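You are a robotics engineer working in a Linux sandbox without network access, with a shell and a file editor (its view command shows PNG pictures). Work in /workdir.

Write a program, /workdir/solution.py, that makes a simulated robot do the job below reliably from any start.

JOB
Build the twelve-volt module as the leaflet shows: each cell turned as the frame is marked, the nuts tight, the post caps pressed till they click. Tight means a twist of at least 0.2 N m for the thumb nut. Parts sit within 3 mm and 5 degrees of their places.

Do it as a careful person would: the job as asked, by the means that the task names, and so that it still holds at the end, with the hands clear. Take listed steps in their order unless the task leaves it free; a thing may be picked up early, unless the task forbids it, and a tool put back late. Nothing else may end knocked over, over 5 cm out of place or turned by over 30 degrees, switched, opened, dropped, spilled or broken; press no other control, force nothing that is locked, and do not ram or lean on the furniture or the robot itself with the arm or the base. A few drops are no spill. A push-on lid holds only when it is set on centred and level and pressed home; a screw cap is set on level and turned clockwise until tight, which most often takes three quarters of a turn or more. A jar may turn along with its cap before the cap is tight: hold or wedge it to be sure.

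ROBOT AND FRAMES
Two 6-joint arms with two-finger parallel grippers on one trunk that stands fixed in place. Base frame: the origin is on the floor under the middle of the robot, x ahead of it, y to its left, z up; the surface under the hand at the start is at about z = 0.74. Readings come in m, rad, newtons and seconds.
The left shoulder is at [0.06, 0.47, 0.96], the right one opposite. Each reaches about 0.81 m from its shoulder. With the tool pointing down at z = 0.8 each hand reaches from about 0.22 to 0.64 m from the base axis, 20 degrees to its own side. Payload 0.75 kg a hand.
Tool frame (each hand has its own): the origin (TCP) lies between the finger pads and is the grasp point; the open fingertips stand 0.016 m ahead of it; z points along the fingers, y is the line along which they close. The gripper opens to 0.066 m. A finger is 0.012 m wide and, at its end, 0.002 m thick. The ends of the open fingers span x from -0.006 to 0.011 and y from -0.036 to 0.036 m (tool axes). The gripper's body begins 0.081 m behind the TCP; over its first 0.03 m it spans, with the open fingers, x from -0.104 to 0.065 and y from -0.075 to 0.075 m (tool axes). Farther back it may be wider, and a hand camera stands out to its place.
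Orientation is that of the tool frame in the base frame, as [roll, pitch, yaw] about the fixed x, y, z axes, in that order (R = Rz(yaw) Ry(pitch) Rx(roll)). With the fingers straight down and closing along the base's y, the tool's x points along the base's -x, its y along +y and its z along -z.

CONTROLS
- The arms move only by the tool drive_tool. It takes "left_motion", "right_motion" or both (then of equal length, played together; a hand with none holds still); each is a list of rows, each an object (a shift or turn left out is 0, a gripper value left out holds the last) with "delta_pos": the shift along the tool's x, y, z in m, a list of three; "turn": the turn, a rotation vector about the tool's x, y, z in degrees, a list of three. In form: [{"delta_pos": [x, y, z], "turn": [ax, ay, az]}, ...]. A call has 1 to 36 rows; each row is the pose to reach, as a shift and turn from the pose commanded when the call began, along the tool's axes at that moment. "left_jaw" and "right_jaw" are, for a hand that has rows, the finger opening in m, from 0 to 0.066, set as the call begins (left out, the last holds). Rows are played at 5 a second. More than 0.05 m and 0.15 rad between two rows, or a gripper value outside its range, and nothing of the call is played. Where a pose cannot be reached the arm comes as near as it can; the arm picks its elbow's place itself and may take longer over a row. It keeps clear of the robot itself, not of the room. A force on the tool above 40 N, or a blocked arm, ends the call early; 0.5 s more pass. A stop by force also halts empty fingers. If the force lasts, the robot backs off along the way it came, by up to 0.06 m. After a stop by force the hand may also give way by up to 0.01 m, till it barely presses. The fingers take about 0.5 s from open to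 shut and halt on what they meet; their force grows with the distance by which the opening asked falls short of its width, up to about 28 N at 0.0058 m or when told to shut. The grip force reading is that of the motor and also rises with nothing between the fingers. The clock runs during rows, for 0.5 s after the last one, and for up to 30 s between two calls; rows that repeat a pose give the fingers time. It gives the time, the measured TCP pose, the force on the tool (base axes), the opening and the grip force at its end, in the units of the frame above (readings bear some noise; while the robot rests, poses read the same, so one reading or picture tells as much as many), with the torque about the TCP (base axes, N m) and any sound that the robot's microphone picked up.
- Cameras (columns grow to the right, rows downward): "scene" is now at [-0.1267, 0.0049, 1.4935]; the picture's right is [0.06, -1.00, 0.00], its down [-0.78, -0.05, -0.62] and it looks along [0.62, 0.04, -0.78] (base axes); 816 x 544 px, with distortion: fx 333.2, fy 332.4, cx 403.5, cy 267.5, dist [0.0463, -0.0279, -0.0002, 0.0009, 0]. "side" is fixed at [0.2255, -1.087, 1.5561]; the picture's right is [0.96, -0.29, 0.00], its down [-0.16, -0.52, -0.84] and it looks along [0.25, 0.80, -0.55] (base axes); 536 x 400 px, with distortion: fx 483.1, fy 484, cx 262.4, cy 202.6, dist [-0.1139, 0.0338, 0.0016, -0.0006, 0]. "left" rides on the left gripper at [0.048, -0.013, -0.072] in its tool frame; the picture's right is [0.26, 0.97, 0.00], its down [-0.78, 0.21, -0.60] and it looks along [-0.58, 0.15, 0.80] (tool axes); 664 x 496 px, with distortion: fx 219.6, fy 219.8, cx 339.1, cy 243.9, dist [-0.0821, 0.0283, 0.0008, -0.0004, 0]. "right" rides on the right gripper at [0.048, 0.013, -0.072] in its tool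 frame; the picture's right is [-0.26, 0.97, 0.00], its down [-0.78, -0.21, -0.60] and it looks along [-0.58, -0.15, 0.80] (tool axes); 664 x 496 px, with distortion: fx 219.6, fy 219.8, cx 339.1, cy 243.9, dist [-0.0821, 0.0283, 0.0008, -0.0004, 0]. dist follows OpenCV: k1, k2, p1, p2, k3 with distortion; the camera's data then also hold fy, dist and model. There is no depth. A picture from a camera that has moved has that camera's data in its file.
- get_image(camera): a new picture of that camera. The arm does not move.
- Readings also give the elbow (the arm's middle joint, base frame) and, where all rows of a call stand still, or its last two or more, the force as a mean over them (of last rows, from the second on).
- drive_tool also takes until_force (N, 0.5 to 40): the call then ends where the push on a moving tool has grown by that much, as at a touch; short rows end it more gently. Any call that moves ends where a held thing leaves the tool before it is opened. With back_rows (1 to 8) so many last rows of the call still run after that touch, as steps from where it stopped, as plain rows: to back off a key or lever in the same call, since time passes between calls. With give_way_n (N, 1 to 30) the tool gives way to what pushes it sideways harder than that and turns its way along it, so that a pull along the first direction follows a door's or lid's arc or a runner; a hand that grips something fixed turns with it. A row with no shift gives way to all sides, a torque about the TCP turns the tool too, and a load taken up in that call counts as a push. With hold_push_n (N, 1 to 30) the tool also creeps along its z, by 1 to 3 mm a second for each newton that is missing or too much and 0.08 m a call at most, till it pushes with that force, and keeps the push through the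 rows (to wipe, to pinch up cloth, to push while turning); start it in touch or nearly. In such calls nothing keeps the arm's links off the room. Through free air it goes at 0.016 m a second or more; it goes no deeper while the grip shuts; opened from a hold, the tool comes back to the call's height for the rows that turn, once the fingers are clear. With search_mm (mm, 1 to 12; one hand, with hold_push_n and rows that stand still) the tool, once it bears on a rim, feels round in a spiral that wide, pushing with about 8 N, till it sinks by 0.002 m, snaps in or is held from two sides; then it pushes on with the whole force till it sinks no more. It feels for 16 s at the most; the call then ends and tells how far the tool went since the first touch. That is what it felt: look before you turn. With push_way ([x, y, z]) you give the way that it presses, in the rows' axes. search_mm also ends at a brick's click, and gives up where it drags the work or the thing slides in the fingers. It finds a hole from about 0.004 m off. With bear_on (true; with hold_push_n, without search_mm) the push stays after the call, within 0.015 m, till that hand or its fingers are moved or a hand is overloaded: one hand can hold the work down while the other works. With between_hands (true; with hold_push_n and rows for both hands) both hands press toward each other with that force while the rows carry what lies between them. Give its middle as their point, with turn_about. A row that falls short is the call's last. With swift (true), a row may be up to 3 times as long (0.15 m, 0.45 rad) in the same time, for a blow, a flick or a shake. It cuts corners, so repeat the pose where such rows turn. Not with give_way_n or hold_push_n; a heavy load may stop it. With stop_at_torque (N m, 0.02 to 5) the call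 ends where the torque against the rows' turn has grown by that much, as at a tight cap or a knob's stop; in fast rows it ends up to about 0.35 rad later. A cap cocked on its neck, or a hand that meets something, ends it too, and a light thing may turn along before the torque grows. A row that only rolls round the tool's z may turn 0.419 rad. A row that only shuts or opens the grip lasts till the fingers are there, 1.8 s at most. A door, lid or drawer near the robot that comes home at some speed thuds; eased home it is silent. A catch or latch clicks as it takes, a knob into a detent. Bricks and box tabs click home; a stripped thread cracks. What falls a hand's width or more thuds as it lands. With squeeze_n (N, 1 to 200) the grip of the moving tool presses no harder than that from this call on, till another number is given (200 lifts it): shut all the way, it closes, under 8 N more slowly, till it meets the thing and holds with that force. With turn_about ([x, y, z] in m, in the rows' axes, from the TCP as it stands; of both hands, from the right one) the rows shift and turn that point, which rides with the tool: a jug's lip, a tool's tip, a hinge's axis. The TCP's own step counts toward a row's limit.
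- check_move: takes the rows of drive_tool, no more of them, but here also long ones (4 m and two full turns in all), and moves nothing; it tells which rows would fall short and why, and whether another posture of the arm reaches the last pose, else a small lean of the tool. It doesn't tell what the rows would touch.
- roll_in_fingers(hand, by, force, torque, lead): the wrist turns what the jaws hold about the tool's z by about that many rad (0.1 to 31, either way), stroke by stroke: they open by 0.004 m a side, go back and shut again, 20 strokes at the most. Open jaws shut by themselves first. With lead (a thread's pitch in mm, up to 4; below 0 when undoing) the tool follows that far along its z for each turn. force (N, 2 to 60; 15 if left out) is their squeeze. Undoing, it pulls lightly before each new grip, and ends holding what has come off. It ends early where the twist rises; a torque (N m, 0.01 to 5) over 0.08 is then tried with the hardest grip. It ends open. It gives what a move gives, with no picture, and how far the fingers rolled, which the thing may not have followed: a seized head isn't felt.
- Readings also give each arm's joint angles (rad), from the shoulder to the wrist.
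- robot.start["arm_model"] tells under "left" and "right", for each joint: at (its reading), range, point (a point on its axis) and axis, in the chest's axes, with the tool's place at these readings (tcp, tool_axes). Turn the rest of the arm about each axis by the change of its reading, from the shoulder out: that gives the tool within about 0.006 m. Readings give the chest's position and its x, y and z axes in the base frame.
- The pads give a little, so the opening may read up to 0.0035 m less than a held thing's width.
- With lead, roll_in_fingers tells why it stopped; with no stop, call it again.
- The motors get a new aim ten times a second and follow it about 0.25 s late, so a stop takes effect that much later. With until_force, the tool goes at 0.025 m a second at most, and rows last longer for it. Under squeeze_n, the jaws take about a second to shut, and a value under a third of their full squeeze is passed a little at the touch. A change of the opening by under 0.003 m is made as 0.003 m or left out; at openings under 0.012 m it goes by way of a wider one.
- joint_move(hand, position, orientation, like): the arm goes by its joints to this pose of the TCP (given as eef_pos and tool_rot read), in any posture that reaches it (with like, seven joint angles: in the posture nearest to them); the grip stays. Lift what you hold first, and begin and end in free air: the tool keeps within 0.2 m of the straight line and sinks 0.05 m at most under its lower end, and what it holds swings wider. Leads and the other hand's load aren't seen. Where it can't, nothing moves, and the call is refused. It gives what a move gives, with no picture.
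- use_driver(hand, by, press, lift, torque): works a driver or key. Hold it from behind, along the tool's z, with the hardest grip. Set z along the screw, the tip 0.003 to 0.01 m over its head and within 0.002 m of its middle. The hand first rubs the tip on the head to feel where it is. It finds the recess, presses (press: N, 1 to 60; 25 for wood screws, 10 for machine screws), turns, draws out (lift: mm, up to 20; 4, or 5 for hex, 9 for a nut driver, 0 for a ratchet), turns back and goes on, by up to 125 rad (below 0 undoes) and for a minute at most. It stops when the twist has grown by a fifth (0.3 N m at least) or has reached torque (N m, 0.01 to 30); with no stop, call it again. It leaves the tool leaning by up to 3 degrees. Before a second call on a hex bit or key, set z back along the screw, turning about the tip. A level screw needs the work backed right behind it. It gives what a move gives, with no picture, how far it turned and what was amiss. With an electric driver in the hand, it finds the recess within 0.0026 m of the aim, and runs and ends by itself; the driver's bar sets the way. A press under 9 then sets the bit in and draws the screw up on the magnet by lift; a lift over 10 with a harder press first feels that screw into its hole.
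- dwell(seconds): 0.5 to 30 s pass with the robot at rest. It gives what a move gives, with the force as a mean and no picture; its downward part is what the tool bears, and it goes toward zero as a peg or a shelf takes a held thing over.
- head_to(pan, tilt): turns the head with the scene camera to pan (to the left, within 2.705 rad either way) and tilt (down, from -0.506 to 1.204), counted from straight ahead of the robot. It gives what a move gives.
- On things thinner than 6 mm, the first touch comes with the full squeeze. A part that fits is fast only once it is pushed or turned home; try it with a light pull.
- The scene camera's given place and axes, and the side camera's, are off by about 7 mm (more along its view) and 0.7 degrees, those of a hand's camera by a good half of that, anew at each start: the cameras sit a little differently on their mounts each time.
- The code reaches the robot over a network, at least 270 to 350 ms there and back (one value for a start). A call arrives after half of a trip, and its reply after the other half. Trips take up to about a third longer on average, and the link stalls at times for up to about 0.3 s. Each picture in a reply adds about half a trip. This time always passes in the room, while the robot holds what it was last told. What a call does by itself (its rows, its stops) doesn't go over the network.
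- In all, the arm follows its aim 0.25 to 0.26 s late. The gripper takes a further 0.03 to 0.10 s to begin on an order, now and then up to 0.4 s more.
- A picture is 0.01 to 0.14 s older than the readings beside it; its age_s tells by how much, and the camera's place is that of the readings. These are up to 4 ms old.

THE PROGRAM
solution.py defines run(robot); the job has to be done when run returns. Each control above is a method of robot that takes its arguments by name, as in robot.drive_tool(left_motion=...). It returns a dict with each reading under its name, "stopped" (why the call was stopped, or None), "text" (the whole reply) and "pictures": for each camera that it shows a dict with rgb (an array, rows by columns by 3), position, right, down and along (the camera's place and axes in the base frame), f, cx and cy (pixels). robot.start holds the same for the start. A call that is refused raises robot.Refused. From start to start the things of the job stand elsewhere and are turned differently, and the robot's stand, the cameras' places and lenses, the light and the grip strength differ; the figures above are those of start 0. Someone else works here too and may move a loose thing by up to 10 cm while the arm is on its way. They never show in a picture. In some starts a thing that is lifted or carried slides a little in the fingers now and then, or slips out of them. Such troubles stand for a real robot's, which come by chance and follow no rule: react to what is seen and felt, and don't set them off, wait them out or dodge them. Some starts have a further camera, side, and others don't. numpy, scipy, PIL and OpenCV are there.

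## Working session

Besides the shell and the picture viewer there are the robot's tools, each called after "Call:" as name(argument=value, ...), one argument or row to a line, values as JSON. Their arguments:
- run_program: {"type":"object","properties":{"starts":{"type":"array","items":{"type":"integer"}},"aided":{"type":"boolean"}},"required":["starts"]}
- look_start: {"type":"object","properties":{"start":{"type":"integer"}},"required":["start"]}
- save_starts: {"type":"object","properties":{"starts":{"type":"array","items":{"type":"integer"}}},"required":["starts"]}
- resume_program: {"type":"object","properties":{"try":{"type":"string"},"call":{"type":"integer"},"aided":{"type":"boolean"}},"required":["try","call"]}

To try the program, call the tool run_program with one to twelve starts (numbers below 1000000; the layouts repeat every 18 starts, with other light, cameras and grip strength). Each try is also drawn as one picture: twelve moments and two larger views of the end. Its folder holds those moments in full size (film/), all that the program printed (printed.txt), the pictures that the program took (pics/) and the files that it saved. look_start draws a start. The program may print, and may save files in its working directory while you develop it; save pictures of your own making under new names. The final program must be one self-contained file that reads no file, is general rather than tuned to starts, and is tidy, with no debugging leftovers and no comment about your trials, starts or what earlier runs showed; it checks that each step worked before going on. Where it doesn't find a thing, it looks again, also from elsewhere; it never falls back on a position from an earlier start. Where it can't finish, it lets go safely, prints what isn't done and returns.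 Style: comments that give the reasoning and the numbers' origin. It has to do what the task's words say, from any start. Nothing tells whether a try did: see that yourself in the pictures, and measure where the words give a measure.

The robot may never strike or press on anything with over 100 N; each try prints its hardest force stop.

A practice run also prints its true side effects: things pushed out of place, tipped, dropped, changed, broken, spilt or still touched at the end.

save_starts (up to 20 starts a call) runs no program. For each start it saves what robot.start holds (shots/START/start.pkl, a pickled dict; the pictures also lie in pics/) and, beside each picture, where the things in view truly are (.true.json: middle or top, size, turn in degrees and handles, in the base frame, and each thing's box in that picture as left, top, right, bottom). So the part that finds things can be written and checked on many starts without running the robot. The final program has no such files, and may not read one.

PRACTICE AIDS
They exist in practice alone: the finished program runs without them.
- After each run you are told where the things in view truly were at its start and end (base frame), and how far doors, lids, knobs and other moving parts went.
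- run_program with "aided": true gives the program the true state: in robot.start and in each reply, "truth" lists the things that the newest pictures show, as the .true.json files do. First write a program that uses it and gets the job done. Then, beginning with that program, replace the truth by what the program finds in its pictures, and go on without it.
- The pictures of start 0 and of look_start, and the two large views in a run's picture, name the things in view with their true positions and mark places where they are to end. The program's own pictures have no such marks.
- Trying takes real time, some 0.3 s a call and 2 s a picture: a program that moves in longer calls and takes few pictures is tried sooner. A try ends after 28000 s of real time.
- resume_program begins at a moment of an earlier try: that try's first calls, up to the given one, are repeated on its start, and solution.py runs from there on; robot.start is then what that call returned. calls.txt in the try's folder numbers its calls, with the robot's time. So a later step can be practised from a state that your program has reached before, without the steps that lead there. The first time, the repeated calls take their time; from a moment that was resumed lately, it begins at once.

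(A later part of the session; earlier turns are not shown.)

```bash
cd /workdir; cat src/b_shapes.py src/c_view.py
```

```text
# ------------------------------------------------------------------ the parts' shapes and colours

# RGB of a level face and of an upright face under the bench's light. The fits use only the
# direction of the step between two of them, so brightness and colour cast may differ.
COLOURS = {
    'mat': ((92, 158, 126), (70, 124, 98)),
    'blue': ((60, 125, 200), (36, 80, 135)),
    'lid': ((178, 177, 177), (130, 130, 132)),
    'red': ((205, 72, 60), (100, 38, 36)),
    'black': ((66, 66, 68), (32, 34, 35)),
    'pad': ((180, 178, 178), (100, 96, 96)),
    'steel': ((135, 137, 138), (110, 112, 116)),
    'brass': ((135, 110, 55), (100, 68, 30)),
    'plate': ((154, 154, 157), (56, 62, 62)),
    'cream': ((232, 230, 226), (134, 132, 117)),
    'yellow': ((216, 188, 80), (180, 156, 66)),
    'label': ((205, 208, 212), (160, 166, 178)),
    'copper': ((175, 112, 70), (100, 68, 36)),
    'sleeve': ((236, 152, 86), (125, 66, 28)),
    'knob': ((120, 121, 126), (68, 68, 70)),
    'bore': ((22, 22, 22), (22, 22, 22)),
    'tray': ((232, 230, 228), (180, 178, 176)),
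    'finger': ((42, 44, 44), (42, 44, 44)),
}
MATERIAL = {name: k for k, name in enumerate(COLOURS)}


def opponent(rgb):
    """Brightness, red - green and blue - yellow."""
    mix = np.float32([[1 / 3, .8, -.4], [1 / 3, -.8, -.4], [1 / 3, 0, .8]])
    return np.asarray(rgb, np.float32) @ mix


PALETTE = opponent(list(COLOURS.values()))


def edge_points(corners, spacing):
    """Points along the edges and the faces' diagonals of the convex body with these corners."""
    pairs = {pair for face in ConvexHull(corners).simplices for pair in itertools.combinations(sorted(face), 2)}
    return np.concatenate([np.linspace(corners[a], corners[b], int(norm(corners[a] - corners[b]) / spacing) + 2)
                           for a, b in sorted(pairs)])


class Shape:
    """A part as tapered boxes and cones along its own z, with points on its visible edges.

    Sizes are given in mm. The origin is the middle of the face that the part stands on.
    """

    def __init__(self, spacing, key=None, period=2 * np.pi):
        """key: a material and a point of it by which the part is spotted; period: of its yaw."""
        self.spacing, self.key, self.period = spacing * MM, key, period
        self.boxes, self.cones, self.flanks = [], [], []
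        self.points, self.tangents = np.zeros((0, 3)), np.zeros((0, 3))
        self.low, self.high = np.full(3, np.inf), np.full(3, -np.inf)
        self.blocks = np.zeros((0, 2, 3))

    def line(self, a, b):
        n = int(max(1, round(norm(b - a) / self.spacing)))
        self.points = np.r_[self.points, a + np.outer((np.arange(n) + .5) / n, b - a)]
        self.tangents = np.r_[self.tangents, np.tile((b - a) / norm(b - a), (n, 1))]

    def circle(self, centre, r):
        n = int(max(10, 2 * np.pi * r / self.spacing))
        a = np.arange(n) * 2 * np.pi / n
        self.points = np.r_[self.points, centre + r * np.c_[np.cos(a), np.sin(a), 0 * a]]
        self.tangents = np.r_[self.tangents, np.c_[-np.sin(a), np.cos(a), 0 * a]]

    def grow(self, low, high):
        self.blocks = np.r_[self.blocks, [[low, high]]]
        self.low, self.high = np.minimum(self.low, low), np.maximum(self.high, high)

    def box(self, material, centre, half, z, taper=0.0, edges='t', holes=()):
        """taper: how much the half sizes shrink to the top; edges: top, bottom, upright."""
        c, h, z, taper = (np.array(v, float) * MM for v in (centre, half, z, taper))
        slope = taper / (z[1] - z[0])
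        normals = np.array([[1, 0, slope], [-1, 0, slope], [0, 1, slope], [0, -1, slope],
                            [0, 0, 1], [0, 0, -1]], float)
        offsets = np.r_[np.array([c[0], -c[0], c[1], -c[1]]) + np.repeat(h, 2) + slope * z[0],
                        z[1], -z[0]]
        holes = np.reshape(holes, (-1, 3)) * MM
        self.boxes.append((normals, offsets, MATERIAL[material], holes))
        signs = np.array([[1, 1], [-1, 1], [-1, -1], [1, -1]])
        foot = np.c_[c + signs * h, np.full(4, z[0])]
        top = np.c_[c + signs * (h - taper), np.full(4, z[1])]
        for k in range(4):
            for kind, a, b in (('t', top[k - 1], top[k]), ('b', foot[k - 1], foot[k]),
                               ('u', foot[k], top[k])):
                if kind in edges:
                    self.line(a, b)
        for x, y, r in holes:
            self.circle(np.array([x, y, z[1]]), r)
        self.grow(np.r_[c - h, z[0]], np.r_[c + h, z[1]])

    def hull(self, material, corners):
        faces = ConvexHull(corners).equations
        self.boxes.append((faces[:, :3], -faces[:, 3], MATERIAL[material], ()))
        self.grow(corners.min(0), corners.max(0))

    def cone(self, material, centre, radii, z, edges='tu'):
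        c, r, z = (np.array(v, float) * MM for v in (centre, np.resize(radii, 2), z))
        self.cones.append((c, r, z, MATERIAL[material]))
        for kind, k in (('b', 0), ('t', 1)):
            if kind in edges:
                self.circle(np.r_[c, z[k]], r[k])
        if 'u' in edges:
            self.flanks.append((c, r[0], z))
        self.grow(np.r_[c - r.max(), z[0]], np.r_[c + r.max(), z[1]])

    def gap(self, points, enough):
        """The least distance from these points to the part (below 0 inside), up to enough."""
        points = points[((points > self.low - enough) & (points < self.high + enough)).all(1)]
        out = np.maximum(self.blocks[:, 0] - points[:, None], points[:, None] - self.blocks[:, 1])
        return (norm(np.maximum(out, 0)) + np.minimum(out.max(2), 0)).min(initial=enough)

    def outline(self, eye):
        """Edge points and their directions, with the cylinders' flanks as seen from eye."""
        points, tangents = [self.points], [self.tangents]
        for c, r, z in self.flanks:
            away = eye[:2] - c
            if norm(away) > 1.2 * r:
                n = int(max(2, (z[1] - z[0]) / self.spacing))
                heights = z[0] + (np.arange(n) + .5) / n * (z[1] - z[0])
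                for side in (-1, 1):
                    a = np.arctan2(away[1], away[0]) + side * np.arccos(r / norm(away))
                    xy = c + r * np.array([np.cos(a), np.sin(a)])
                    points.append(np.c_[np.tile(xy, (n, 1)), heights])
                    tangents.append(np.tile([0., 0., 1.], (n, 1)))
        return np.concatenate(points), np.concatenate(tangents)

    def cast(self, eye, rays):
        """For each unit ray from eye: distance to the part, material, and z of the normal."""
        reach = np.full(len(rays), np.inf)
        material, level = np.zeros(len(rays), int), np.ones(len(rays))
        middle = (self.low + self.high) / 2 - eye
        along = rays @ middle
        near = np.flatnonzero(middle @ middle - along * np.abs(along)
                              < norm(self.high - self.low) ** 2 / 4)
        d = rays[near].T + 1e-12

        def enter(t, hit, what, normal_z):
            hit = hit & (t > 0) & (t < reach[near])
            k = near[hit]
            reach[k], material[k], level[k] = t[hit], what, normal_z[hit]

        for normals, offsets, what, holes in self.boxes:
            rate = normals @ d
            t = (offsets - normals @ eye)[:, None] / rate
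            t_in = np.where(rate < 0, t, -np.inf)
            face, first = t_in.argmax(0), t_in.max(0)
            hit = first < np.where(rate > 0, t, np.inf).min(0)
            for x, y, r in holes:
                hit &= np.hypot(eye[0] + first * d[0] - x, eye[1] + first * d[1] - y) > r
            enter(first, hit, what, (normals[:, 2] / norm(normals))[face])
        for c, r, z, what in self.cones:
            o, slope = eye[:2] - c, (r[1] - r[0]) / (z[1] - z[0])
            r_eye = r[0] + slope * (eye[2] - z[0])
            a = d[0] ** 2 + d[1] ** 2 - (slope * d[2]) ** 2
            b = o @ d[:2] - r_eye * slope * d[2]
            disc = b * b - a * (o @ o - r_eye ** 2)
            t = (-b - np.sqrt(np.maximum(disc, 0))) / a
            height = eye[2] + t * d[2]
            enter(t, (disc > 0) & (height > z[0]) & (height < z[1]), what,
                  np.full(len(t), -slope / np.hypot(1, slope)))
            for k in (0, 1):
                t = (z[k] - eye[2]) / d[2]
                enter(t, np.hypot(o[0] + t * d[0], o[1] + t * d[1]) < r[k], what,
                      np.full(len(t), 2. * k - 1))
        return reach, material, level

    def cage(self):
        """Points 8 mm apart on the edges of the box round the part."""
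        return edge_points(np.array(list(itertools.product(*zip(self.low, self.high)))), 8 * MM)

    @functools.lru_cache(maxsize=None)
    def patches(self, azimuth, elevation):
        """(points, weight, material) well inside each colour seen from there; None: round it."""
        axes = rot_z(azimuth * DEG) @ rot_y((90 - elevation) * DEG)
        middle, half = (self.low + self.high) / 2, norm(self.high - self.low) / 2 + 8 * MM
        ticks = np.arange(-half, half, self.spacing / 2)
        grid = middle + ticks[:, None, None] * axes[:, 0] + ticks[:, None] * axes[:, 1]
        eye = middle + 2 * axes[:, 2]
        rays = ((grid - eye) / norm(grid - eye)[..., None]).reshape(-1, 3)
        reach, material, _ = self.cast(eye, rays)
        labels = np.where(np.isfinite(reach), material, -1).reshape(grid.shape[:2])
        gap, nearest = ndimage.distance_transform_edt(labels < 0, return_indices=True)
        points = eye + rays * reach.reshape(labels.shape)[tuple(nearest)].reshape(-1, 1)
        regions = {what: ndimage.binary_erosion(labels == what) for what in set(material)}
        regions[None] = np.abs(gap * self.spacing / 2 - 5 * MM) <= self.spacing / 3
        groups = []
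        for what, region in regions.items():
            k = np.flatnonzero(region)
            if len(k) >= 6:
                some = k[np.random.default_rng(0).permutation(len(k))[:int(8 + len(k) ** .5)]]
                groups.append((points[some], len(k) ** 0.3, what))
        return groups


# The sizes below are the parts' own, in mm, by triangulation from close views.
PITCH = 46 * MM             # from slot to slot, and between a link's holes
SLOT_X = 7.45 * MM          # the slots' middle lies this far behind the plate's
FLOOR = 8 * MM              # the plate's thickness
WALL_TOP = 45 * MM
STUD_X = 32 * MM            # from a cell's middle to either terminal
LID_TOP, PAD_TOP, STUD_TOP, POST_TOP = 80.6 * MM, 85.8 * MM, 99.5 * MM, 107 * MM


def frame_shape():
    """x runs along the slots, away from the marked strip; y to the left, towards slot 1."""
    s = Shape(spacing=6, key=('yellow', (-61.6, 0, 8)))
    s.box('plate', (0, 0), (72.5, 114.5), (0, 8))
    s.box('yellow', (-61.3, 0), (9.45, 90), (8, 8.1))
    for k, y in enumerate((69, 23, -23, -69)):
        s.box('black' if k % 2 else 'red', (-61.05, y), (1.85, 7.5), (8.1, 8.2))
        if k % 2 == 0:
            s.box('red', (-61.05, y), (7.5, 1.85), (8.1, 8.2))
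        s.box('plate', (7.45, y), (50.6, 17.3), (8, 8.1))
    for side in (-1, 1):
        s.box('cream', (7.45 + 52.1 * side, 0), (1.5, 89.5), (8, 41), edges='')
        s.box('cream', (7.45 + 53.75 * side, 0), (1.8, 91.9), (41, 43.45))
        s.box('cream', (7.45, 87.8 * side), (50.6, 1.5), (8, 41), edges='')
        s.box('cream', (7.45, 89.6 * side), (51.9, 2.3), (41, 43.45))
    for y in (-46, 0, 46):
        s.box('cream', (7.45, y), (50.6, 5.7), (8, 41), edges='')
        s.box('cream', (7.45, y), (50.6, 4.45), (41, 43.55))
    return s


def cell_shape(post=None):
    """x runs from the black terminal to the red one; post names the end that has a post."""
    s = Shape(spacing=4, key=('red', (20, 0, 81.8)))
    # A block of 100 x 34 x 80.5 with all edges chamfered.
    ring = np.array([(50, 14.4), (47.3, 17.1), (-47.3, 17.1), (-50, 14.4)])
    ring = np.r_[ring, -ring]
    s.hull('blue', MM * np.array([(*p, z) for p in ring for z in (2.7, 77.8)]
                                 + list(itertools.product((-47.3, 47.3), (-14.4, 14.4), (0, 80.5)))))
    for p, q in zip(ring, np.roll(ring, 1, 0)):
        s.line(MM * np.r_[p, 2.7], MM * np.r_[p, 77.8])
        for z in (2.7, 77.8):
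            s.line(MM * np.r_[p, z], MM * np.r_[q, z])
    s.box('label', (0, 0), (38, 17.15), (28, 62), edges='')
    s.box('lid', (0, 0), (48, 15), (80.5, 80.7), edges='')
    for colour, x in (('red', 32), ('black', -32)):
        s.box(colour, (x, 0), (15.5, 14.6), (80.7, 82))
        s.box('pad', (x, 0), (9, 9), (82, 85.8))
        if colour == post:
            s.cone('brass', (x, 0), 7, (85.8, 105), edges='u')
            s.cone('brass', (x, 0), (7, 5), (105, 106.9), edges='')
            s.cone(colour, (x, 0), 5, (106.9, 107), edges='t')
        else:
            s.cone('steel', (x, 0), 2.6, (85.8, 99.5), edges='')
    return s


def link_shape():
    """y runs from hole to hole."""
    s = Shape(spacing=2.5, key=('sleeve', (0, 0, 14)), period=np.pi)
    for side in (-1, 1):
        s.box('copper', (0, 20.5 * side), (9, 12.5), (0, 1.5), holes=[(0, 23 * side, 3.75)])
        s.box('sleeve', (0, 6.3 * side), (9.6, 1.7), (0, 11), edges='')
    s.box('sleeve', (0, 0), (9.6, 8), (11, 13.2))
    return s


def nut_shape():
    s = Shape(spacing=2, key=('knob', (-7, 0, 18)), period=0)
    s.cone('brass', (0, 0), 7, (0, 6.8), edges='')
    s.cone('knob', (0, 0), 11.9, (6.8, 17), edges='bu')
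    s.cone('knob', (0, 0), (11.9, 10.9), (17, 18), edges='b')
    s.cone('bore', (0, 0), 3.05, (18, 18.05), edges='t')
    return s


def tray_shape():
    s = Shape(spacing=8, key=('tray', (0, 0, 4)), period=np.pi)
    s.box('tray', (0, 0), (63.5, 85.5), (0, 4), edges='')
    for side in (-1, 1):
        s.box('tray', (62 * side, 0), (1.5, 85.5), (4, 10))
        s.box('tray', (0, 84 * side), (63.5, 1.5), (4, 10))
    return s


def cap_shape(colour):
    s = Shape(spacing=2, key=(colour, (0, 0, 26)), period=0)
    s.cone(colour, (0, 0), 11, (0, 22.8), edges='bu')
    s.cone(colour, (0, 0), (11, 9.2), (22.8, 26), edges='tb')
    return s


# The finger on the tool's +y side with the jaws shut, as three convex pieces: the wedge, the
# round lobe under the camera and the root. Fitted to its outline in the hand cameras' pictures.
FINGER = [MM * np.array(corners, float) for corners in (
    [(8.35, 0, 16), (-1.45, 0, 16.8), (8.35, 2.1, 16), (-1.45, 2.1, 16.8), (21.35, 6.8, -50),
     (21.35, 31.1, -50), (-26.25, 6.9, -50), (-18.25, 31.1, -50), (-25.15, 7.4, -57.4),
     (-1.15, 7.4, -57.4)],
    [(16.75 + 10.3 * np.cos(a), y, -49 + 10.3 * np.sin(a))
     for a in np.arange(12) * 30 * DEG for y in (7.5, 26.6)],
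    list(itertools.product((-19.25, 18.55), (7.8, 27.2), (-57.5, -85))))]


def finger_shape(side):
    s, wedge = Shape(spacing=1.5), FINGER[0] * [1, side, 1]
    s.hull('finger', wedge)
    # Only the front half of the long edges, which the lobe never hides.
    for a, b, share in ((0, 1, 1), (2, 3, 1), (1, 6, .7), (2, 5, .55), (0, 4, .55)):
        s.line(wedge[a], wedge[a] + share * (wedge[b] - wedge[a]))
    return s


SHAPES = {
    'finger -': finger_shape(-1), 'finger +': finger_shape(1),
    'frame': frame_shape(), 'link': link_shape(), 'nut': nut_shape(), 'tray': tray_shape(),
    'cell': cell_shape(), 'red-post cell': cell_shape('red'),
    'black-post cell': cell_shape('black'),
    'red cap': cap_shape('red'), 'black cap': cap_shape('black'),
}


# ------------------------------------------------------------------ pictures

class View:
    """One picture, with the pose of its camera in whatever frame the caller works in."""

    def __init__(self, picture, camera=None):
        self.rgb = np.asarray(picture['rgb'])
        self.size = np.array(self.rgb.shape[1::-1])
        self.focal = np.array([picture['f'], picture.get('fy', picture['f'])])
        self.centre = np.array([picture['cx'], picture['cy']])
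        self.dist = np.array(picture.get('dist', np.zeros(5)), float)
        self.camera = told_pose(picture) if camera is None else camera
        self.colour = cv2.GaussianBlur(opponent(self.rgb), (0, 0), 0.6)
        self.hidden = np.zeros(self.rgb.shape[:2], np.uint8)
        self.codes = None

    @property
    def eye(self):
        return self.camera[:3, 3]

    def distort(self, xy):
        k1, k2, p1, p2, k3 = self.dist
        x, y = xy[..., 0], xy[..., 1]
        r = x * x + y * y
        g = 1 + r * (k1 + r * (k2 + r * k3))
        return np.stack([x * g + 2 * p1 * x * y + p2 * (r + 2 * x * x),
                         y * g + p1 * (r + 2 * y * y) + 2 * p2 * x * y], -1)

    def project(self, points):
        c = apply(inv(self.camera), points)
        xy = c[..., :2] / np.maximum(c[..., 2:], 1e-4)
        # The lens model holds only within the picture; farther out it goes on straight.
        excess = np.maximum(norm(xy)[..., None] / 2.2, 1)
        return self.distort(xy / excess) * np.minimum(excess, 20) * self.focal + self.centre

    def rays(self, uv):
        want = (np.asarray(uv, float) - self.centre) / self.focal
        xy = want.copy()
        for _ in range(10):
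            xy += 0.8 * (want - self.distort(xy))
        d = np.concatenate([xy, np.ones_like(xy[..., :1])], -1) @ self.camera[:3, :3].T
        return d / norm(d)[..., None]

    def on_plane(self, uv, z):
        d = self.rays(uv)
        return self.eye + d * ((z - self.eye[2]) / d[..., 2])[..., None]

    def shows(self, uv):
        """Which of these pixels lie in the picture and beside the fingers."""
        k = np.clip(np.round(uv), 0, self.size - 1).astype(int)
        inside = ((uv > 2) & (uv < self.size - 3)).all(-1)
        return inside & (self.hidden[k[..., 1], k[..., 0]] == 0)

    def hide_fingers(self, tool, width, margin=2):
        """Marks the pixels that the fingers cover, with a margin in pixels."""
        self.hidden[:] = 0
        for side, corners in itertools.product((-1, 1), FINGER):
            c = apply(inv(self.camera) @ tool, (corners + [0, width / 2, 0]) * [1, side, 1])
            c[:, 2] = np.maximum(c[:, 2], 2 * MM)
            rim = c[ConvexHull(c[:, :2] / c[:, 2:]).vertices]
            rim = np.linspace(rim, np.roll(rim, -1, 0), 12, axis=1).reshape(-1, 3)
            uv = self.project(apply(self.camera, rim))
            cv2.fillPoly(self.hidden, [np.int32(np.round(uv))], 1)
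        self.hidden = cv2.dilate(self.hidden, np.ones((2 * margin + 1,) * 2, np.uint8))

    def sample(self, uv):
        uv = np.float32(uv)
        return cv2.remap(self.colour, uv[..., 0], uv[..., 1], cv2.INTER_LINEAR,
                         borderMode=cv2.BORDER_REPLICATE)


def told_pose(picture):
    axes = np.c_[picture['right'], picture['down'], picture['along']]
    return pose(Rotation.from_matrix(axes).as_matrix(), picture['position'])


def cast(bodies, eye, rays, floor='mat'):
    """Nearest hit among (shape, pose) pairs: distance, material, expected colour and index."""
    reach, which = np.full(len(rays), np.inf), np.full(len(rays), -1)
    material, level = np.full(len(rays), MATERIAL[floor]), np.ones(len(rays))
    for k, (shape, T) in enumerate(bodies):
        t, m, z = shape.cast(apply(inv(T), eye), rays @ T[:3, :3])
        hit = t < reach
        reach[hit], material[hit], level[hit], which[hit] = t[hit], m[hit], z[hit], k
    level = np.clip(level, 0, 1)[:, None]
    return reach, material, PALETTE[material, 0] * level + PALETTE[material, 1] * (1 - level), which


class Fit:
    """A fitted pose with its 6 x 6 covariance, and how well the picture bears it out."""

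    def __init__(self, T, covariance=np.eye(6), support=0.0, count=0):
        self.T, self.covariance, self.support, self.count = T, covariance, support, count


HALF_PROFILE = 4            # pixels to either side of an edge that are compared


def edge_profiles(view, own, others, floor):
    """The visible edge points of the bodies own, and the colour steps expected across each."""
    points, tangents = [], []
    for shape, T in own:
        p, t = shape.outline(apply(inv(T), view.eye))
        points.append(apply(T, p))
        tangents.append(t @ T[:3, :3].T)
    points, tangents = np.concatenate(points), np.concatenate(tangents)
    uv = view.project(points)
    run = view.project(points + MM * tangents) - uv
    across = run[:, ::-1] * [1, -1] / (norm(run)[:, None] + 1e-9)
    distance = norm(points - view.eye)
    keep = view.shows(uv + 3 * across) & view.shows(uv - 3 * across) & (norm(run) > 1e-2)
    first = cast(own + others, view.eye, (points - view.eye) / distance[:, None])[0]
    keep &= first > distance - 0.8 * MM
    points, uv, across = points[keep], uv[keep], across[keep]
    steps = np.arange(-HALF_PROFILE, HALF_PROFILE) + .5
    rays = view.rays(uv[:, None] + steps[:, None] * across[:, None]).reshape(-1, 3)
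    colour = cast(own + others, view.eye, rays, floor)[2].reshape(len(uv), len(steps), 3)
    slope = np.diff(colour, axis=1)
    keep = norm(slope[:, HALF_PROFILE - 1]) > 18
    # Spread each step as the lens does, and trust the edge itself more than its neighbours.
    k = np.arange(1 - HALF_PROFILE, HALF_PROFILE)
    spread = np.exp(-.5 * (k[:, None] - k) ** 2) * np.exp(-.5 * (k / 2.5) ** 2)
    slope = np.einsum('ij,njc->nic', spread, slope[keep])
    return points[keep], uv[keep], across[keep], slope / norm(slope.reshape(-1, 3 * len(k)))[:, None, None]


def edge_matches(view, uv, across, slope, span):
    """For each edge point, strength and likeness of the picture's step at shifts up to span."""
    steps = np.arange(-HALF_PROFILE - span, HALF_PROFILE + span) + .5
    seen = np.diff(view.sample(uv[:, None] + steps[:, None] * across[:, None]), axis=1)
    windows = np.lib.stride_tricks.sliding_window_view(seen, slope.shape[1], axis=1)
    strength = np.einsum('nsck,nkc->ns', windows, slope)
    # The 6 is the level of the cameras' grain: fainter steps count for little.
    likeness = strength / np.sqrt((windows ** 2).sum((2, 3)) + 6 ** 2)
    free = view.shows(uv[:, None] + np.arange(-span, span + 1)[:, None] * across[:, None])
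    return strength, np.where(free, likeness, 0)


def jostle(view, T, parts, radius, swing, others=(), floor='mat'):
    """The pose on a grid of shifts and turns round T whose edges the picture shows best."""
    own = [(shape, T @ local) for shape, local in parts]
    points, _, across, slope = edge_profiles(view, own, list(others), floor)
    if len(points) < 8:
        return T
    some = slice(0, None, len(points) // 120 + 1)
    arm, across, step = points[some] - T[:3, 3], across[some], slope[some, HALF_PROFILE - 1]
    pixel = norm(points - view.eye).mean() / view.focal[0]
    fine = max(pixel, radius / 7)
    ticks = fine * np.arange(-int(radius / fine), int(radius / fine) + 1)
    shifts = np.array([(x, y, 0) for x in ticks for y in ticks])
    turns = np.linspace(-swing, swing, 2 * int(swing * norm(arm[:, :2]).max() / fine) + 1)
    turns, half = turns - turns.mean(), max(1.2, 0.8 * fine / pixel) * across
    scores = []
    for turn in turns:
        uv = view.project(T[:3, 3] + shifts[:, None] + arm @ rot_z(turn).T)
        seen = view.sample(uv + half) - view.sample(uv - half)
        likeness = (seen * step).sum(2) / norm(step) / np.hypot(norm(seen), 20)
        scores.append((np.clip(likeness, 0, 1) ** 2 * view.shows(uv)).sum(1))
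    turn, shift = np.unravel_index(np.argmax(scores), np.shape(scores))
    return nudged(T, np.r_[shifts[shift], 0, 0, turns[turn]])


def refine(view, T, parts, spread, others=(), floor='mat', spans=(6, 3, 2), prior=None):
    """Fits the pose T of parts [(shape, pose on T)] to the edges in the picture.

    spread holds the standard deviations of the prior pose (T unless given), in the order of
    difference(), or is its covariance. others are bodies that hide them or lie behind them.
    """
    prior = T if prior is None else prior
    spread = np.asarray(spread, float)
    belief = np.linalg.inv(spread) if spread.ndim == 2 else np.diag(spread ** -2)
    fit = Fit(T, np.linalg.inv(belief))
    for span in spans:
        own = [(shape, T @ local) for shape, local in parts]
        points, uv, across, slope = edge_profiles(view, own, list(others), floor)
        if len(points) < 8:
            return Fit(T, np.linalg.inv(belief))
        strength, likeness = edge_matches(view, uv, across, slope, span + 1)
        # Every peak along the search line is a candidate for the edge.
        before, here, after = strength[:, :-2], strength[:, 1:-1], strength[:, 2:]
        merit = np.where((here >= before) & (here > after), np.clip(likeness[:, 1:-1], 0, 1) ** 3, 0)
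        curve = np.minimum(before - 2 * here + after, -1e-6)
        places = np.arange(-span, span + 1) + np.clip((before - after) / (2 * curve), -.5, .5)
        arm = points - T[:3, 3]
        moves = [np.tile(a, (len(arm), 1)) for a in np.eye(3)] + [np.cross(a, arm) for a in np.eye(3)]
        J = np.stack([((view.project(points + 1e-5 * m) - uv) * across).sum(1) for m in moves], 1) / 1e-5
        off, step = difference(T, prior), np.zeros(6)
        # Neighbouring points share their errors, so all together count as some 40 of 0.5 px.
        worth = min(1, 40 / len(points)) / 0.5 ** 2
        for width in np.geomspace(max(span / 1.5, 1), max(span / 5, .7), 6):
            share = merit * np.exp(-.5 * ((places - (J @ step)[:, None]) / width) ** 2)
            total = share.sum(1)
            weight = total / (total + 0.08)
            aim = (share * places).sum(1) / (total + 1e-9)
            known = worth * (J.T * weight) @ J + belief
            step = np.linalg.solve(known, worth * (J.T * weight) @ aim - belief @ off)
        T = nudged(T, step)
        close = (merit * (np.abs(places - (J @ step)[:, None]) < 1.3)).max(1) > 0.5 ** 3
        fit = Fit(T, np.linalg.inv(known), close.mean(), len(points))
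        fit.debug = (uv + across * (J @ step)[:, None], close, uv + across * aim[:, None], points, across, weight)
    return fit
```

```bash
cd /workdir; cat src/d_search.py src/f_bench.py
```

```text
# ------------------------------------------------------------------ spotting parts by colour

def tones(rgb):
    """Log brightness and two shares of colour, which shadows leave nearly alone."""
    o = opponent(rgb)
    level = o[..., :1] + 15
    return np.concatenate([np.log(level), o[..., 1:] / level], -1)


def colour_table():
    """For each material and each colour (5 bits a channel): how well they agree, 0 to 1."""
    seen = tones(np.indices((32, 32, 32)).reshape(3, -1).T * 8 + 4)
    table = []
    for top, side in tones(list(COLOURS.values())):
        shade = np.clip(seen[:, 0], min(top[0], side[0]), max(top[0], side[0]))
        hue = (top[1:] + side[1:]) / 2
        strength = norm(hue)
        off = seen[:, 1:] - hue
        # Blur and glare wash a colour out, so its strength varies more than its hue.
        along = off @ hue / max(strength, 1e-6)
        miss = (((seen[:, 0] - shade) / .25) ** 2 + (along / (.09 + .25 * strength)) ** 2
                + ((off ** 2).sum(1) - along ** 2) / (.09 + .08 * strength) ** 2)
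        table.append(np.exp(-.5 * miss))
    return np.float32(table)


AGREEMENT = colour_table()


def colour_codes(view):
    """Each pixel's place in AGREEMENT, after the mat has set brightness and colour cast."""
    if view.codes is None:
        sparse = view.rgb[::5, ::5].reshape(-1, 3)
        _, red, blue = tones(sparse).T
        mat = sparse[(red < -.2) & (red > -.8) & (np.abs(blue) < .2)]
        gain = (85, 148, 118) / np.median(mat, 0) if len(mat) > 200 else 1
        level = np.minimum(view.rgb * np.float32(gain / 8), 31).astype(np.int32)
        view.codes = level[..., 0] << 10 | level[..., 1] << 5 | level[..., 2]
    return view.codes


def resemblance(view, shape, R, places, floor='mat'):
    """For each place: how well the colours there agree with the part, turned by R, 0 to 1."""
    codes, scores = colour_codes(view), np.zeros(len(places))
    x, y, z = ((view.eye - places) @ R - (shape.low + shape.high) / 2).T
    aspects = np.c_[np.round(np.arctan2(y, x) / DEG / 20) * 20,
                    np.round(np.arctan2(z, np.hypot(x, y)) / DEG / 15) * 15]
    for aspect in np.unique(aspects, axis=0):
        these = (aspects == aspect).all(1)
        total = weights = 0
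        for points, weight, what in shape.patches(*aspect):
            uv = view.project(places[these, None] + points @ R.T)
            k = np.clip(np.round(uv), 0, view.size - 1).astype(int)
            agree = AGREEMENT[MATERIAL[floor] if what is None else what, codes[k[..., 1], k[..., 0]]]
            # A point that can't be seen counts neither for the part nor much against it. The
            # mean is geometric, so that every colour has to be there, the small ones too.
            total += weight * np.log(np.where(view.shows(uv), agree, 0.3).mean(1) + 0.02)
            weights += weight
        scores[these] = np.exp(total / weights) - 0.02
    return scores


def spot(view, shape, near, radius, yaw=0.0, swing=np.pi, count=3, floor='mat', area=None):
    """The likeliest (score, pose) of the part, standing as high as near and within radius."""
    material, point = MATERIAL[shape.key[0]], np.array(shape.key[1]) * MM
    v, u = np.nonzero((AGREEMENT[material, colour_codes(view)] > 0.3) & (view.hidden == 0))
    seeds = view.on_plane(np.c_[u, v], near[2] + point[2])
    seeds = seeds[norm(seeds[:, :2] - near[:2]) < radius + norm(point[:2])]
    if area is not None:
        seeds = seeds[depth_in(area, seeds) > 0]
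    seeds = seeds[np.unique(np.round(seeds[:, :2] / (0.7 * shape.spacing)), axis=0, return_index=True)[1]]
    step = max(6 * DEG, 2 * shape.spacing / (shape.high - shape.low).max())
    reach = int(min(swing, shape.period / 2) / step + 0.5)
    found = []
    for angle in yaw + step * np.arange(-reach, reach + 1):
        R = rot_z(angle)
        places = seeds - R @ point
        places = places[norm(places[:, :2] - near[:2]) < radius]
        found.append(np.c_[resemblance(view, shape, R, places, floor), places, np.full(len(places), angle)])
    found, best = np.concatenate(found), []
    while len(found) and len(best) < count:
        score, *place = found[found[:, 0].argmax()]
        best.append((score, upright(*place)))
        found = found[norm(found[:, 1:3] - place[:2]) > 0.8 * (shape.high - shape.low)[:2].min()]
    return best


def mat_area(view):
    """The bench's mat as a convex polygon: rows of outward normal and offset."""
    green = np.uint8(AGREEMENT[MATERIAL['mat'], colour_codes(view)] > 0.3)
    labels, _ = ndimage.label(cv2.morphologyEx(green, cv2.MORPH_OPEN, np.ones((3, 3), np.uint8)))
    v, u = np.nonzero(labels)
    points = view.on_plane(np.c_[u, v], TABLE)[:, :2]
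    # The neighbours' benches have mats too: ours fills the view in front of the robot.
    ahead = norm(points - (0.5, 0)) < 0.3
    if ahead.sum() < 500:
        raise Setback('the bench is not in view')
    ours = labels[v, u] == np.bincount(labels[v, u][ahead]).argmax()
    return ConvexHull(points[ours & (norm(points) < 1.2)]).equations


def depth_in(area, points):
    return -(points[..., :2] @ area[:, :2].T + area[:, 2]).max(-1)


# ------------------------------------------------------------------ what stands where

CELLS = ('cell', 'red-post cell', 'black-post cell')
KIT = {'red-post cell': 1, 'black-post cell': 1, 'cell': 2, 'link': 3, 'nut': 6,
       'red cap': 1, 'black cap': 1}
TRAY_FLOOR = 4 * MM


class Thing:
    def __init__(self, kind, T):
        self.kind, self.T = kind, T
        self.local = None       # its pose in the hand that holds it, or on the frame

    @property
    def shape(self):
        return SHAPES[self.kind]

    @property
    def place(self):
        return self.T[:3, 3]

    @property
    def floor(self):
        return 'tray' if self.kind == 'nut' and self.place[2] > TABLE + TRAY_FLOOR / 2 else 'mat'

    def gap(self, points, enough):
        return self.shape.gap(apply(inv(self.T), points), enough)


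def rate(view, kind, T, floor):
    """A score up to 1.2 for a part of this kind near T in the head's picture, and that part."""
    shape = SHAPES[kind]
    parts = [(shape, np.eye(4))]
    if kind == 'cell':
        # Its colours leave a cell's pose more uncertain than the edges can pull in.
        T = jostle(view, T, parts, 16 * MM, 16 * DEG)
    fit = refine(view, T, parts, [4 * MM, 4 * MM, 0.1 * MM, 1e-3, 1e-3, 0.1], floor=floor, spans=(3, 2))
    colour = resemblance(view, shape, fit.T[:3, :3], fit.T[None, :3, 3], floor)[0]
    return colour * (fit.support + 0.2), Thing(kind, fit.T)


def brass_at(view, T, x):
    """The share of brass where a post would stand at this end of the cell."""
    axis = apply(T, [(x, 0, z) for z in np.linspace(PAD_TOP + 2 * MM, POST_TOP - 4 * MM, 6)])
    towards = view.eye - axis
    towards -= np.outer(towards @ T[:3, 2], T[:3, 2])
    towards /= norm(towards)[:, None]
    across = np.cross(T[:3, 2], towards)
    uv = view.project(np.concatenate([axis + 7 * MM * (np.cos(a) * towards + np.sin(a) * across)
                                      for a in (-0.5, 0, 0.5)]))
    u, v = np.int32(np.round(uv[view.shows(uv)])).T
    return AGREEMENT[MATERIAL['brass'], colour_codes(view)[v, u]].sum() / max(len(u), 6)


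class Bench:
    """The things on the bench and the two arms, and the looking that keeps both up to date."""

    def __init__(self, robot):
        self.robot = robot
        self.left, self.right = self.arms = Arm(robot, 'left'), Arm(robot, 'right')
        self.frame = self.tray = self.area = self.landmark = None
        self.loose, self.fitted = [], []
        self.scene_shift = np.zeros(3)
        # Covariance of both arms' joint offsets and of the frame's x, y and yaw. The offsets
        # are those that put the fingers some millimetres and 2 to 6 degrees off, as is told.
        self.belief = np.diag(np.r_[np.tile([.02, .008, .008, .04, .025, .04], 2), 0, 0, 0] ** 2)

    def things(self, *but):
        return [thing for thing in [self.frame, self.tray] + self.fitted + self.loose
                if thing and thing not in but]

    def bodies(self, *but):
        return [(thing.shape, thing.T) for thing in self.things(*but)]

    def set_frame(self, T):
        self.frame.T = T
        for thing in self.fitted:
            thing.T = T @ thing.local

    def module(self):
        return [(self.frame.shape, np.eye(4))] + [(thing.shape, thing.local) for thing in self.fitted]

    # ---- from the head

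    def survey(self):
        """Finds the frame, the tray and all loose parts in a picture from the head."""
        picture = self.robot.get_image(camera='scene')['pictures']['scene']
        view = View(picture, shifted(told_pose(picture), self.scene_shift))
        LOG.append(dict(what='scene', camera=view.camera, call=CALLS[0]))  # DEV
        self.area = mat_area(view)
        used = [thing.kind for thing in self.fitted + [arm.held for arm in self.arms if arm.held]]
        due = {kind: count - used.count(kind) for kind, count in KIT.items()}
        found = []

        def gather(kind, count, near=np.array([0.5, 0, TABLE]), radius=0.7, floor='mat'):
            spotted = spot(view, SHAPES[kind], near, radius, count=2 * count + 2, floor=floor,
                           area=self.area) if count else []
            first = len(found)
            for score, thing in sorted((rate(view, kind, T, floor) for _, T in spotted), key=lambda pair: -pair[0]):
                core = apply(thing.T, 0.7 * thing.shape.cage + 0.15 * (thing.shape.low + thing.shape.high))
                free = kind == 'frame' or all(other.gap(core, MM) > 0 for other in found + self.fitted)
                say('   seen', thing.kind, score, thing.place * 1e3, free)  # DEV
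                if score > 0.25 and free and len(found) < first + count:
                    found.append(thing)
            return found[first:]

        for frame in gather('frame', 1):
            self.frame = self.frame or frame
            self.set_frame(frame.T)
        self.tray = next(iter(gather('tray', 1)), None)
        cells = gather('cell', sum(due[kind] for kind in CELLS))
        for kind, x in (('red-post cell', STUD_X), ('black-post cell', -STUD_X)):
            say('   brass', kind, np.array([brass_at(view, cell.T, x) for cell in cells]))  # DEV
            if due[kind] and cells:
                cells.sort(key=lambda cell: brass_at(view, cell.T, x))
                cells.pop().kind = kind
        for kind in ('link', 'red cap', 'black cap'):
            gather(kind, due[kind])
        if self.tray:
            due['nut'] -= len(gather('nut', due['nut'], self.tray.place + [0, 0, TRAY_FLOOR], 0.09, 'tray'))
        gather('nut', due['nut'])
        self.loose = [thing for thing in found if thing.kind in KIT]

    # ---- from the hands

    def joints_of(self, arm):
        first = 6 * self.arms.index(arm)
        return slice(first, first + 6)

    def doubt(self, arm, T, across, turn):
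        """Covariance of where a thing that stands at about T appears to this hand's camera."""
        J, joints = arm.sway(T[:3, 3]), self.joints_of(arm)
        own = np.array([across, across, 1.5 * MM, 0.5 * DEG, 0.5 * DEG, turn])
        return J @ self.belief[joints, joints] @ J.T + np.diag(own ** 2)

    def learn_offsets(self, arm, fit):
        """Kalman step: the frame stands level on the bench, and still unless it was moved."""
        H = np.zeros((6, 15))
        H[:, self.joints_of(arm)] = -arm.sway(fit.T[:3, 3])
        H[[0, 1, 5], [12, 13, 14]] = 1
        # What constant offsets leave unexplained: the joints give a little under load.
        noise = fit.covariance + np.diag(np.repeat([1.2 * MM, 0.3 * DEG], 3) ** 2)
        for _ in range(2):
            if self.landmark is None:
                self.landmark = upright(*fit.T[:2, 3], TABLE, yaw_of(fit.T))
                self.belief[12:], self.belief[:, 12:] = 0, 0
                self.belief[12:, 12:] = np.diag([0.1, 0.1, 0.5]) ** 2
            miss = difference(fit.T, self.landmark)
            weight = np.linalg.inv(H @ self.belief @ H.T + noise)
            say('   learn', arm.name, miss * [1e3, 1e3, 1e3, 57, 57, 57], miss @ weight @ miss)  # DEV
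            if miss @ weight @ miss < 30:
                break
            self.landmark = None
        else:
            return fit.T
        gain = self.belief @ H.T @ weight
        step, before = gain @ miss, arm.tool
        self.belief -= gain @ H @ self.belief
        for each in self.arms:
            each.offsets = each.offsets + step[self.joints_of(each)]
        self.landmark = nudged(self.landmark, np.r_[step[12:14], 0, 0, 0, step[14]])
        return arm.tool @ inv(before) @ fit.T

    def search(self, arm, view, thing, parts, others, enough):
        """The best fit of the thing: where it was last, then ever farther from there."""
        level = upright(*thing.place[:2], TABLE + TRAY_FLOOR * (thing.floor == 'tray'), yaw_of(thing.T))
        best = refine(view, thing.T, parts, self.doubt(arm, level, 5 * MM, 3 * DEG), others,
                      thing.floor, spans=(8, 4, 2), prior=level)
        say('   direct', thing.kind, best.support, best.count, difference(best.T, thing.T) * [1e3, 1e3, 1e3, 57, 57, 57])  # DEV
        # Whoever else works here may have moved it by 10 cm.
        for radius, swing in ((0.03, 15 * DEG), (0.14, np.pi)):
            if best.support > enough:
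                break
            for colour, T in spot(view, thing.shape, level[:3, 3], radius, yaw_of(level), swing, 3, thing.floor):
                fit = refine(view, T, parts, self.doubt(arm, T, 6 * MM, 5 * DEG), others,
                             thing.floor, spans=(12, 7, 4, 2))
                say('   spot', radius, colour, fit.support, fit.count, difference(fit.T, thing.T) * [1e3, 1e3, 1e3, 57, 57, 57])  # DEV
                if colour > 0.1 and fit.count >= 20 and fit.support > best.support:
                    best = fit
                if best.support > enough:
                    break
        LOG.append(dict(what='fit', kind=thing.kind, T=best.T, support=best.support, count=best.count, call=CALLS[0]))  # DEV
        if best.support < 0.75 * enough or best.count < 20:
            raise Setback(f'the {thing.kind} is not to be seen')
        return best

    def find(self, arm, view, thing):
        """Updates a loose thing's pose from a hand's picture; returns how far it changed."""
        before = thing.place
        thing.T = self.search(arm, view, thing, [(thing.shape, np.eye(4))], self.bodies(thing), 0.7).T
        return norm(thing.place - before)

    def find_frame(self, arm, view):
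        """Updates the frame's pose from a hand's picture; returns how far it changed."""
        others = self.bodies(self.frame, *self.fitted)
        if arm.held:
            others.append((arm.held.shape, arm.tool @ arm.held.local))
        before = self.frame.place
        fit = self.search(arm, view, self.frame, self.module(), others, 0.7)
        self.set_frame(self.learn_offsets(arm, fit) if fit.support > 0.7 and not arm.held else fit.T)
        view.camera = arm.tool @ arm.mount
        return norm(self.frame.place - before)

    def find_held(self, arm, view, spread=(2.5 * MM, 0.5 * MM, 1.5 * MM, DEG, 4 * DEG, DEG)):
        """Updates how the held thing sits in the hand. The pads fix its y, roll and yaw."""
        thing, axes = arm.held, np.kron(np.eye(2), arm.tool[:3, :3])
        doubt = axes @ np.diag(np.square(spread)) @ axes.T
        fit = refine(view, arm.tool @ thing.local, [(thing.shape, np.eye(4))], doubt,
                     self.bodies(), spans=(12, 6, 3, 2))
        say('   held', thing.kind, fit.support, fit.count, difference(inv(arm.tool) @ fit.T, thing.local) * [1e3, 1e3, 1e3, 57, 57, 57])  # DEV
        LOG.append(dict(what='fit', kind=thing.kind, held=True, T=fit.T, support=fit.support, count=fit.count, call=CALLS[0]))  # DEV
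        if fit.support < 0.45:
            raise Setback(f'the {thing.kind} does not sit in the hand as it should')
        thing.local = inv(arm.tool) @ fit.T
```

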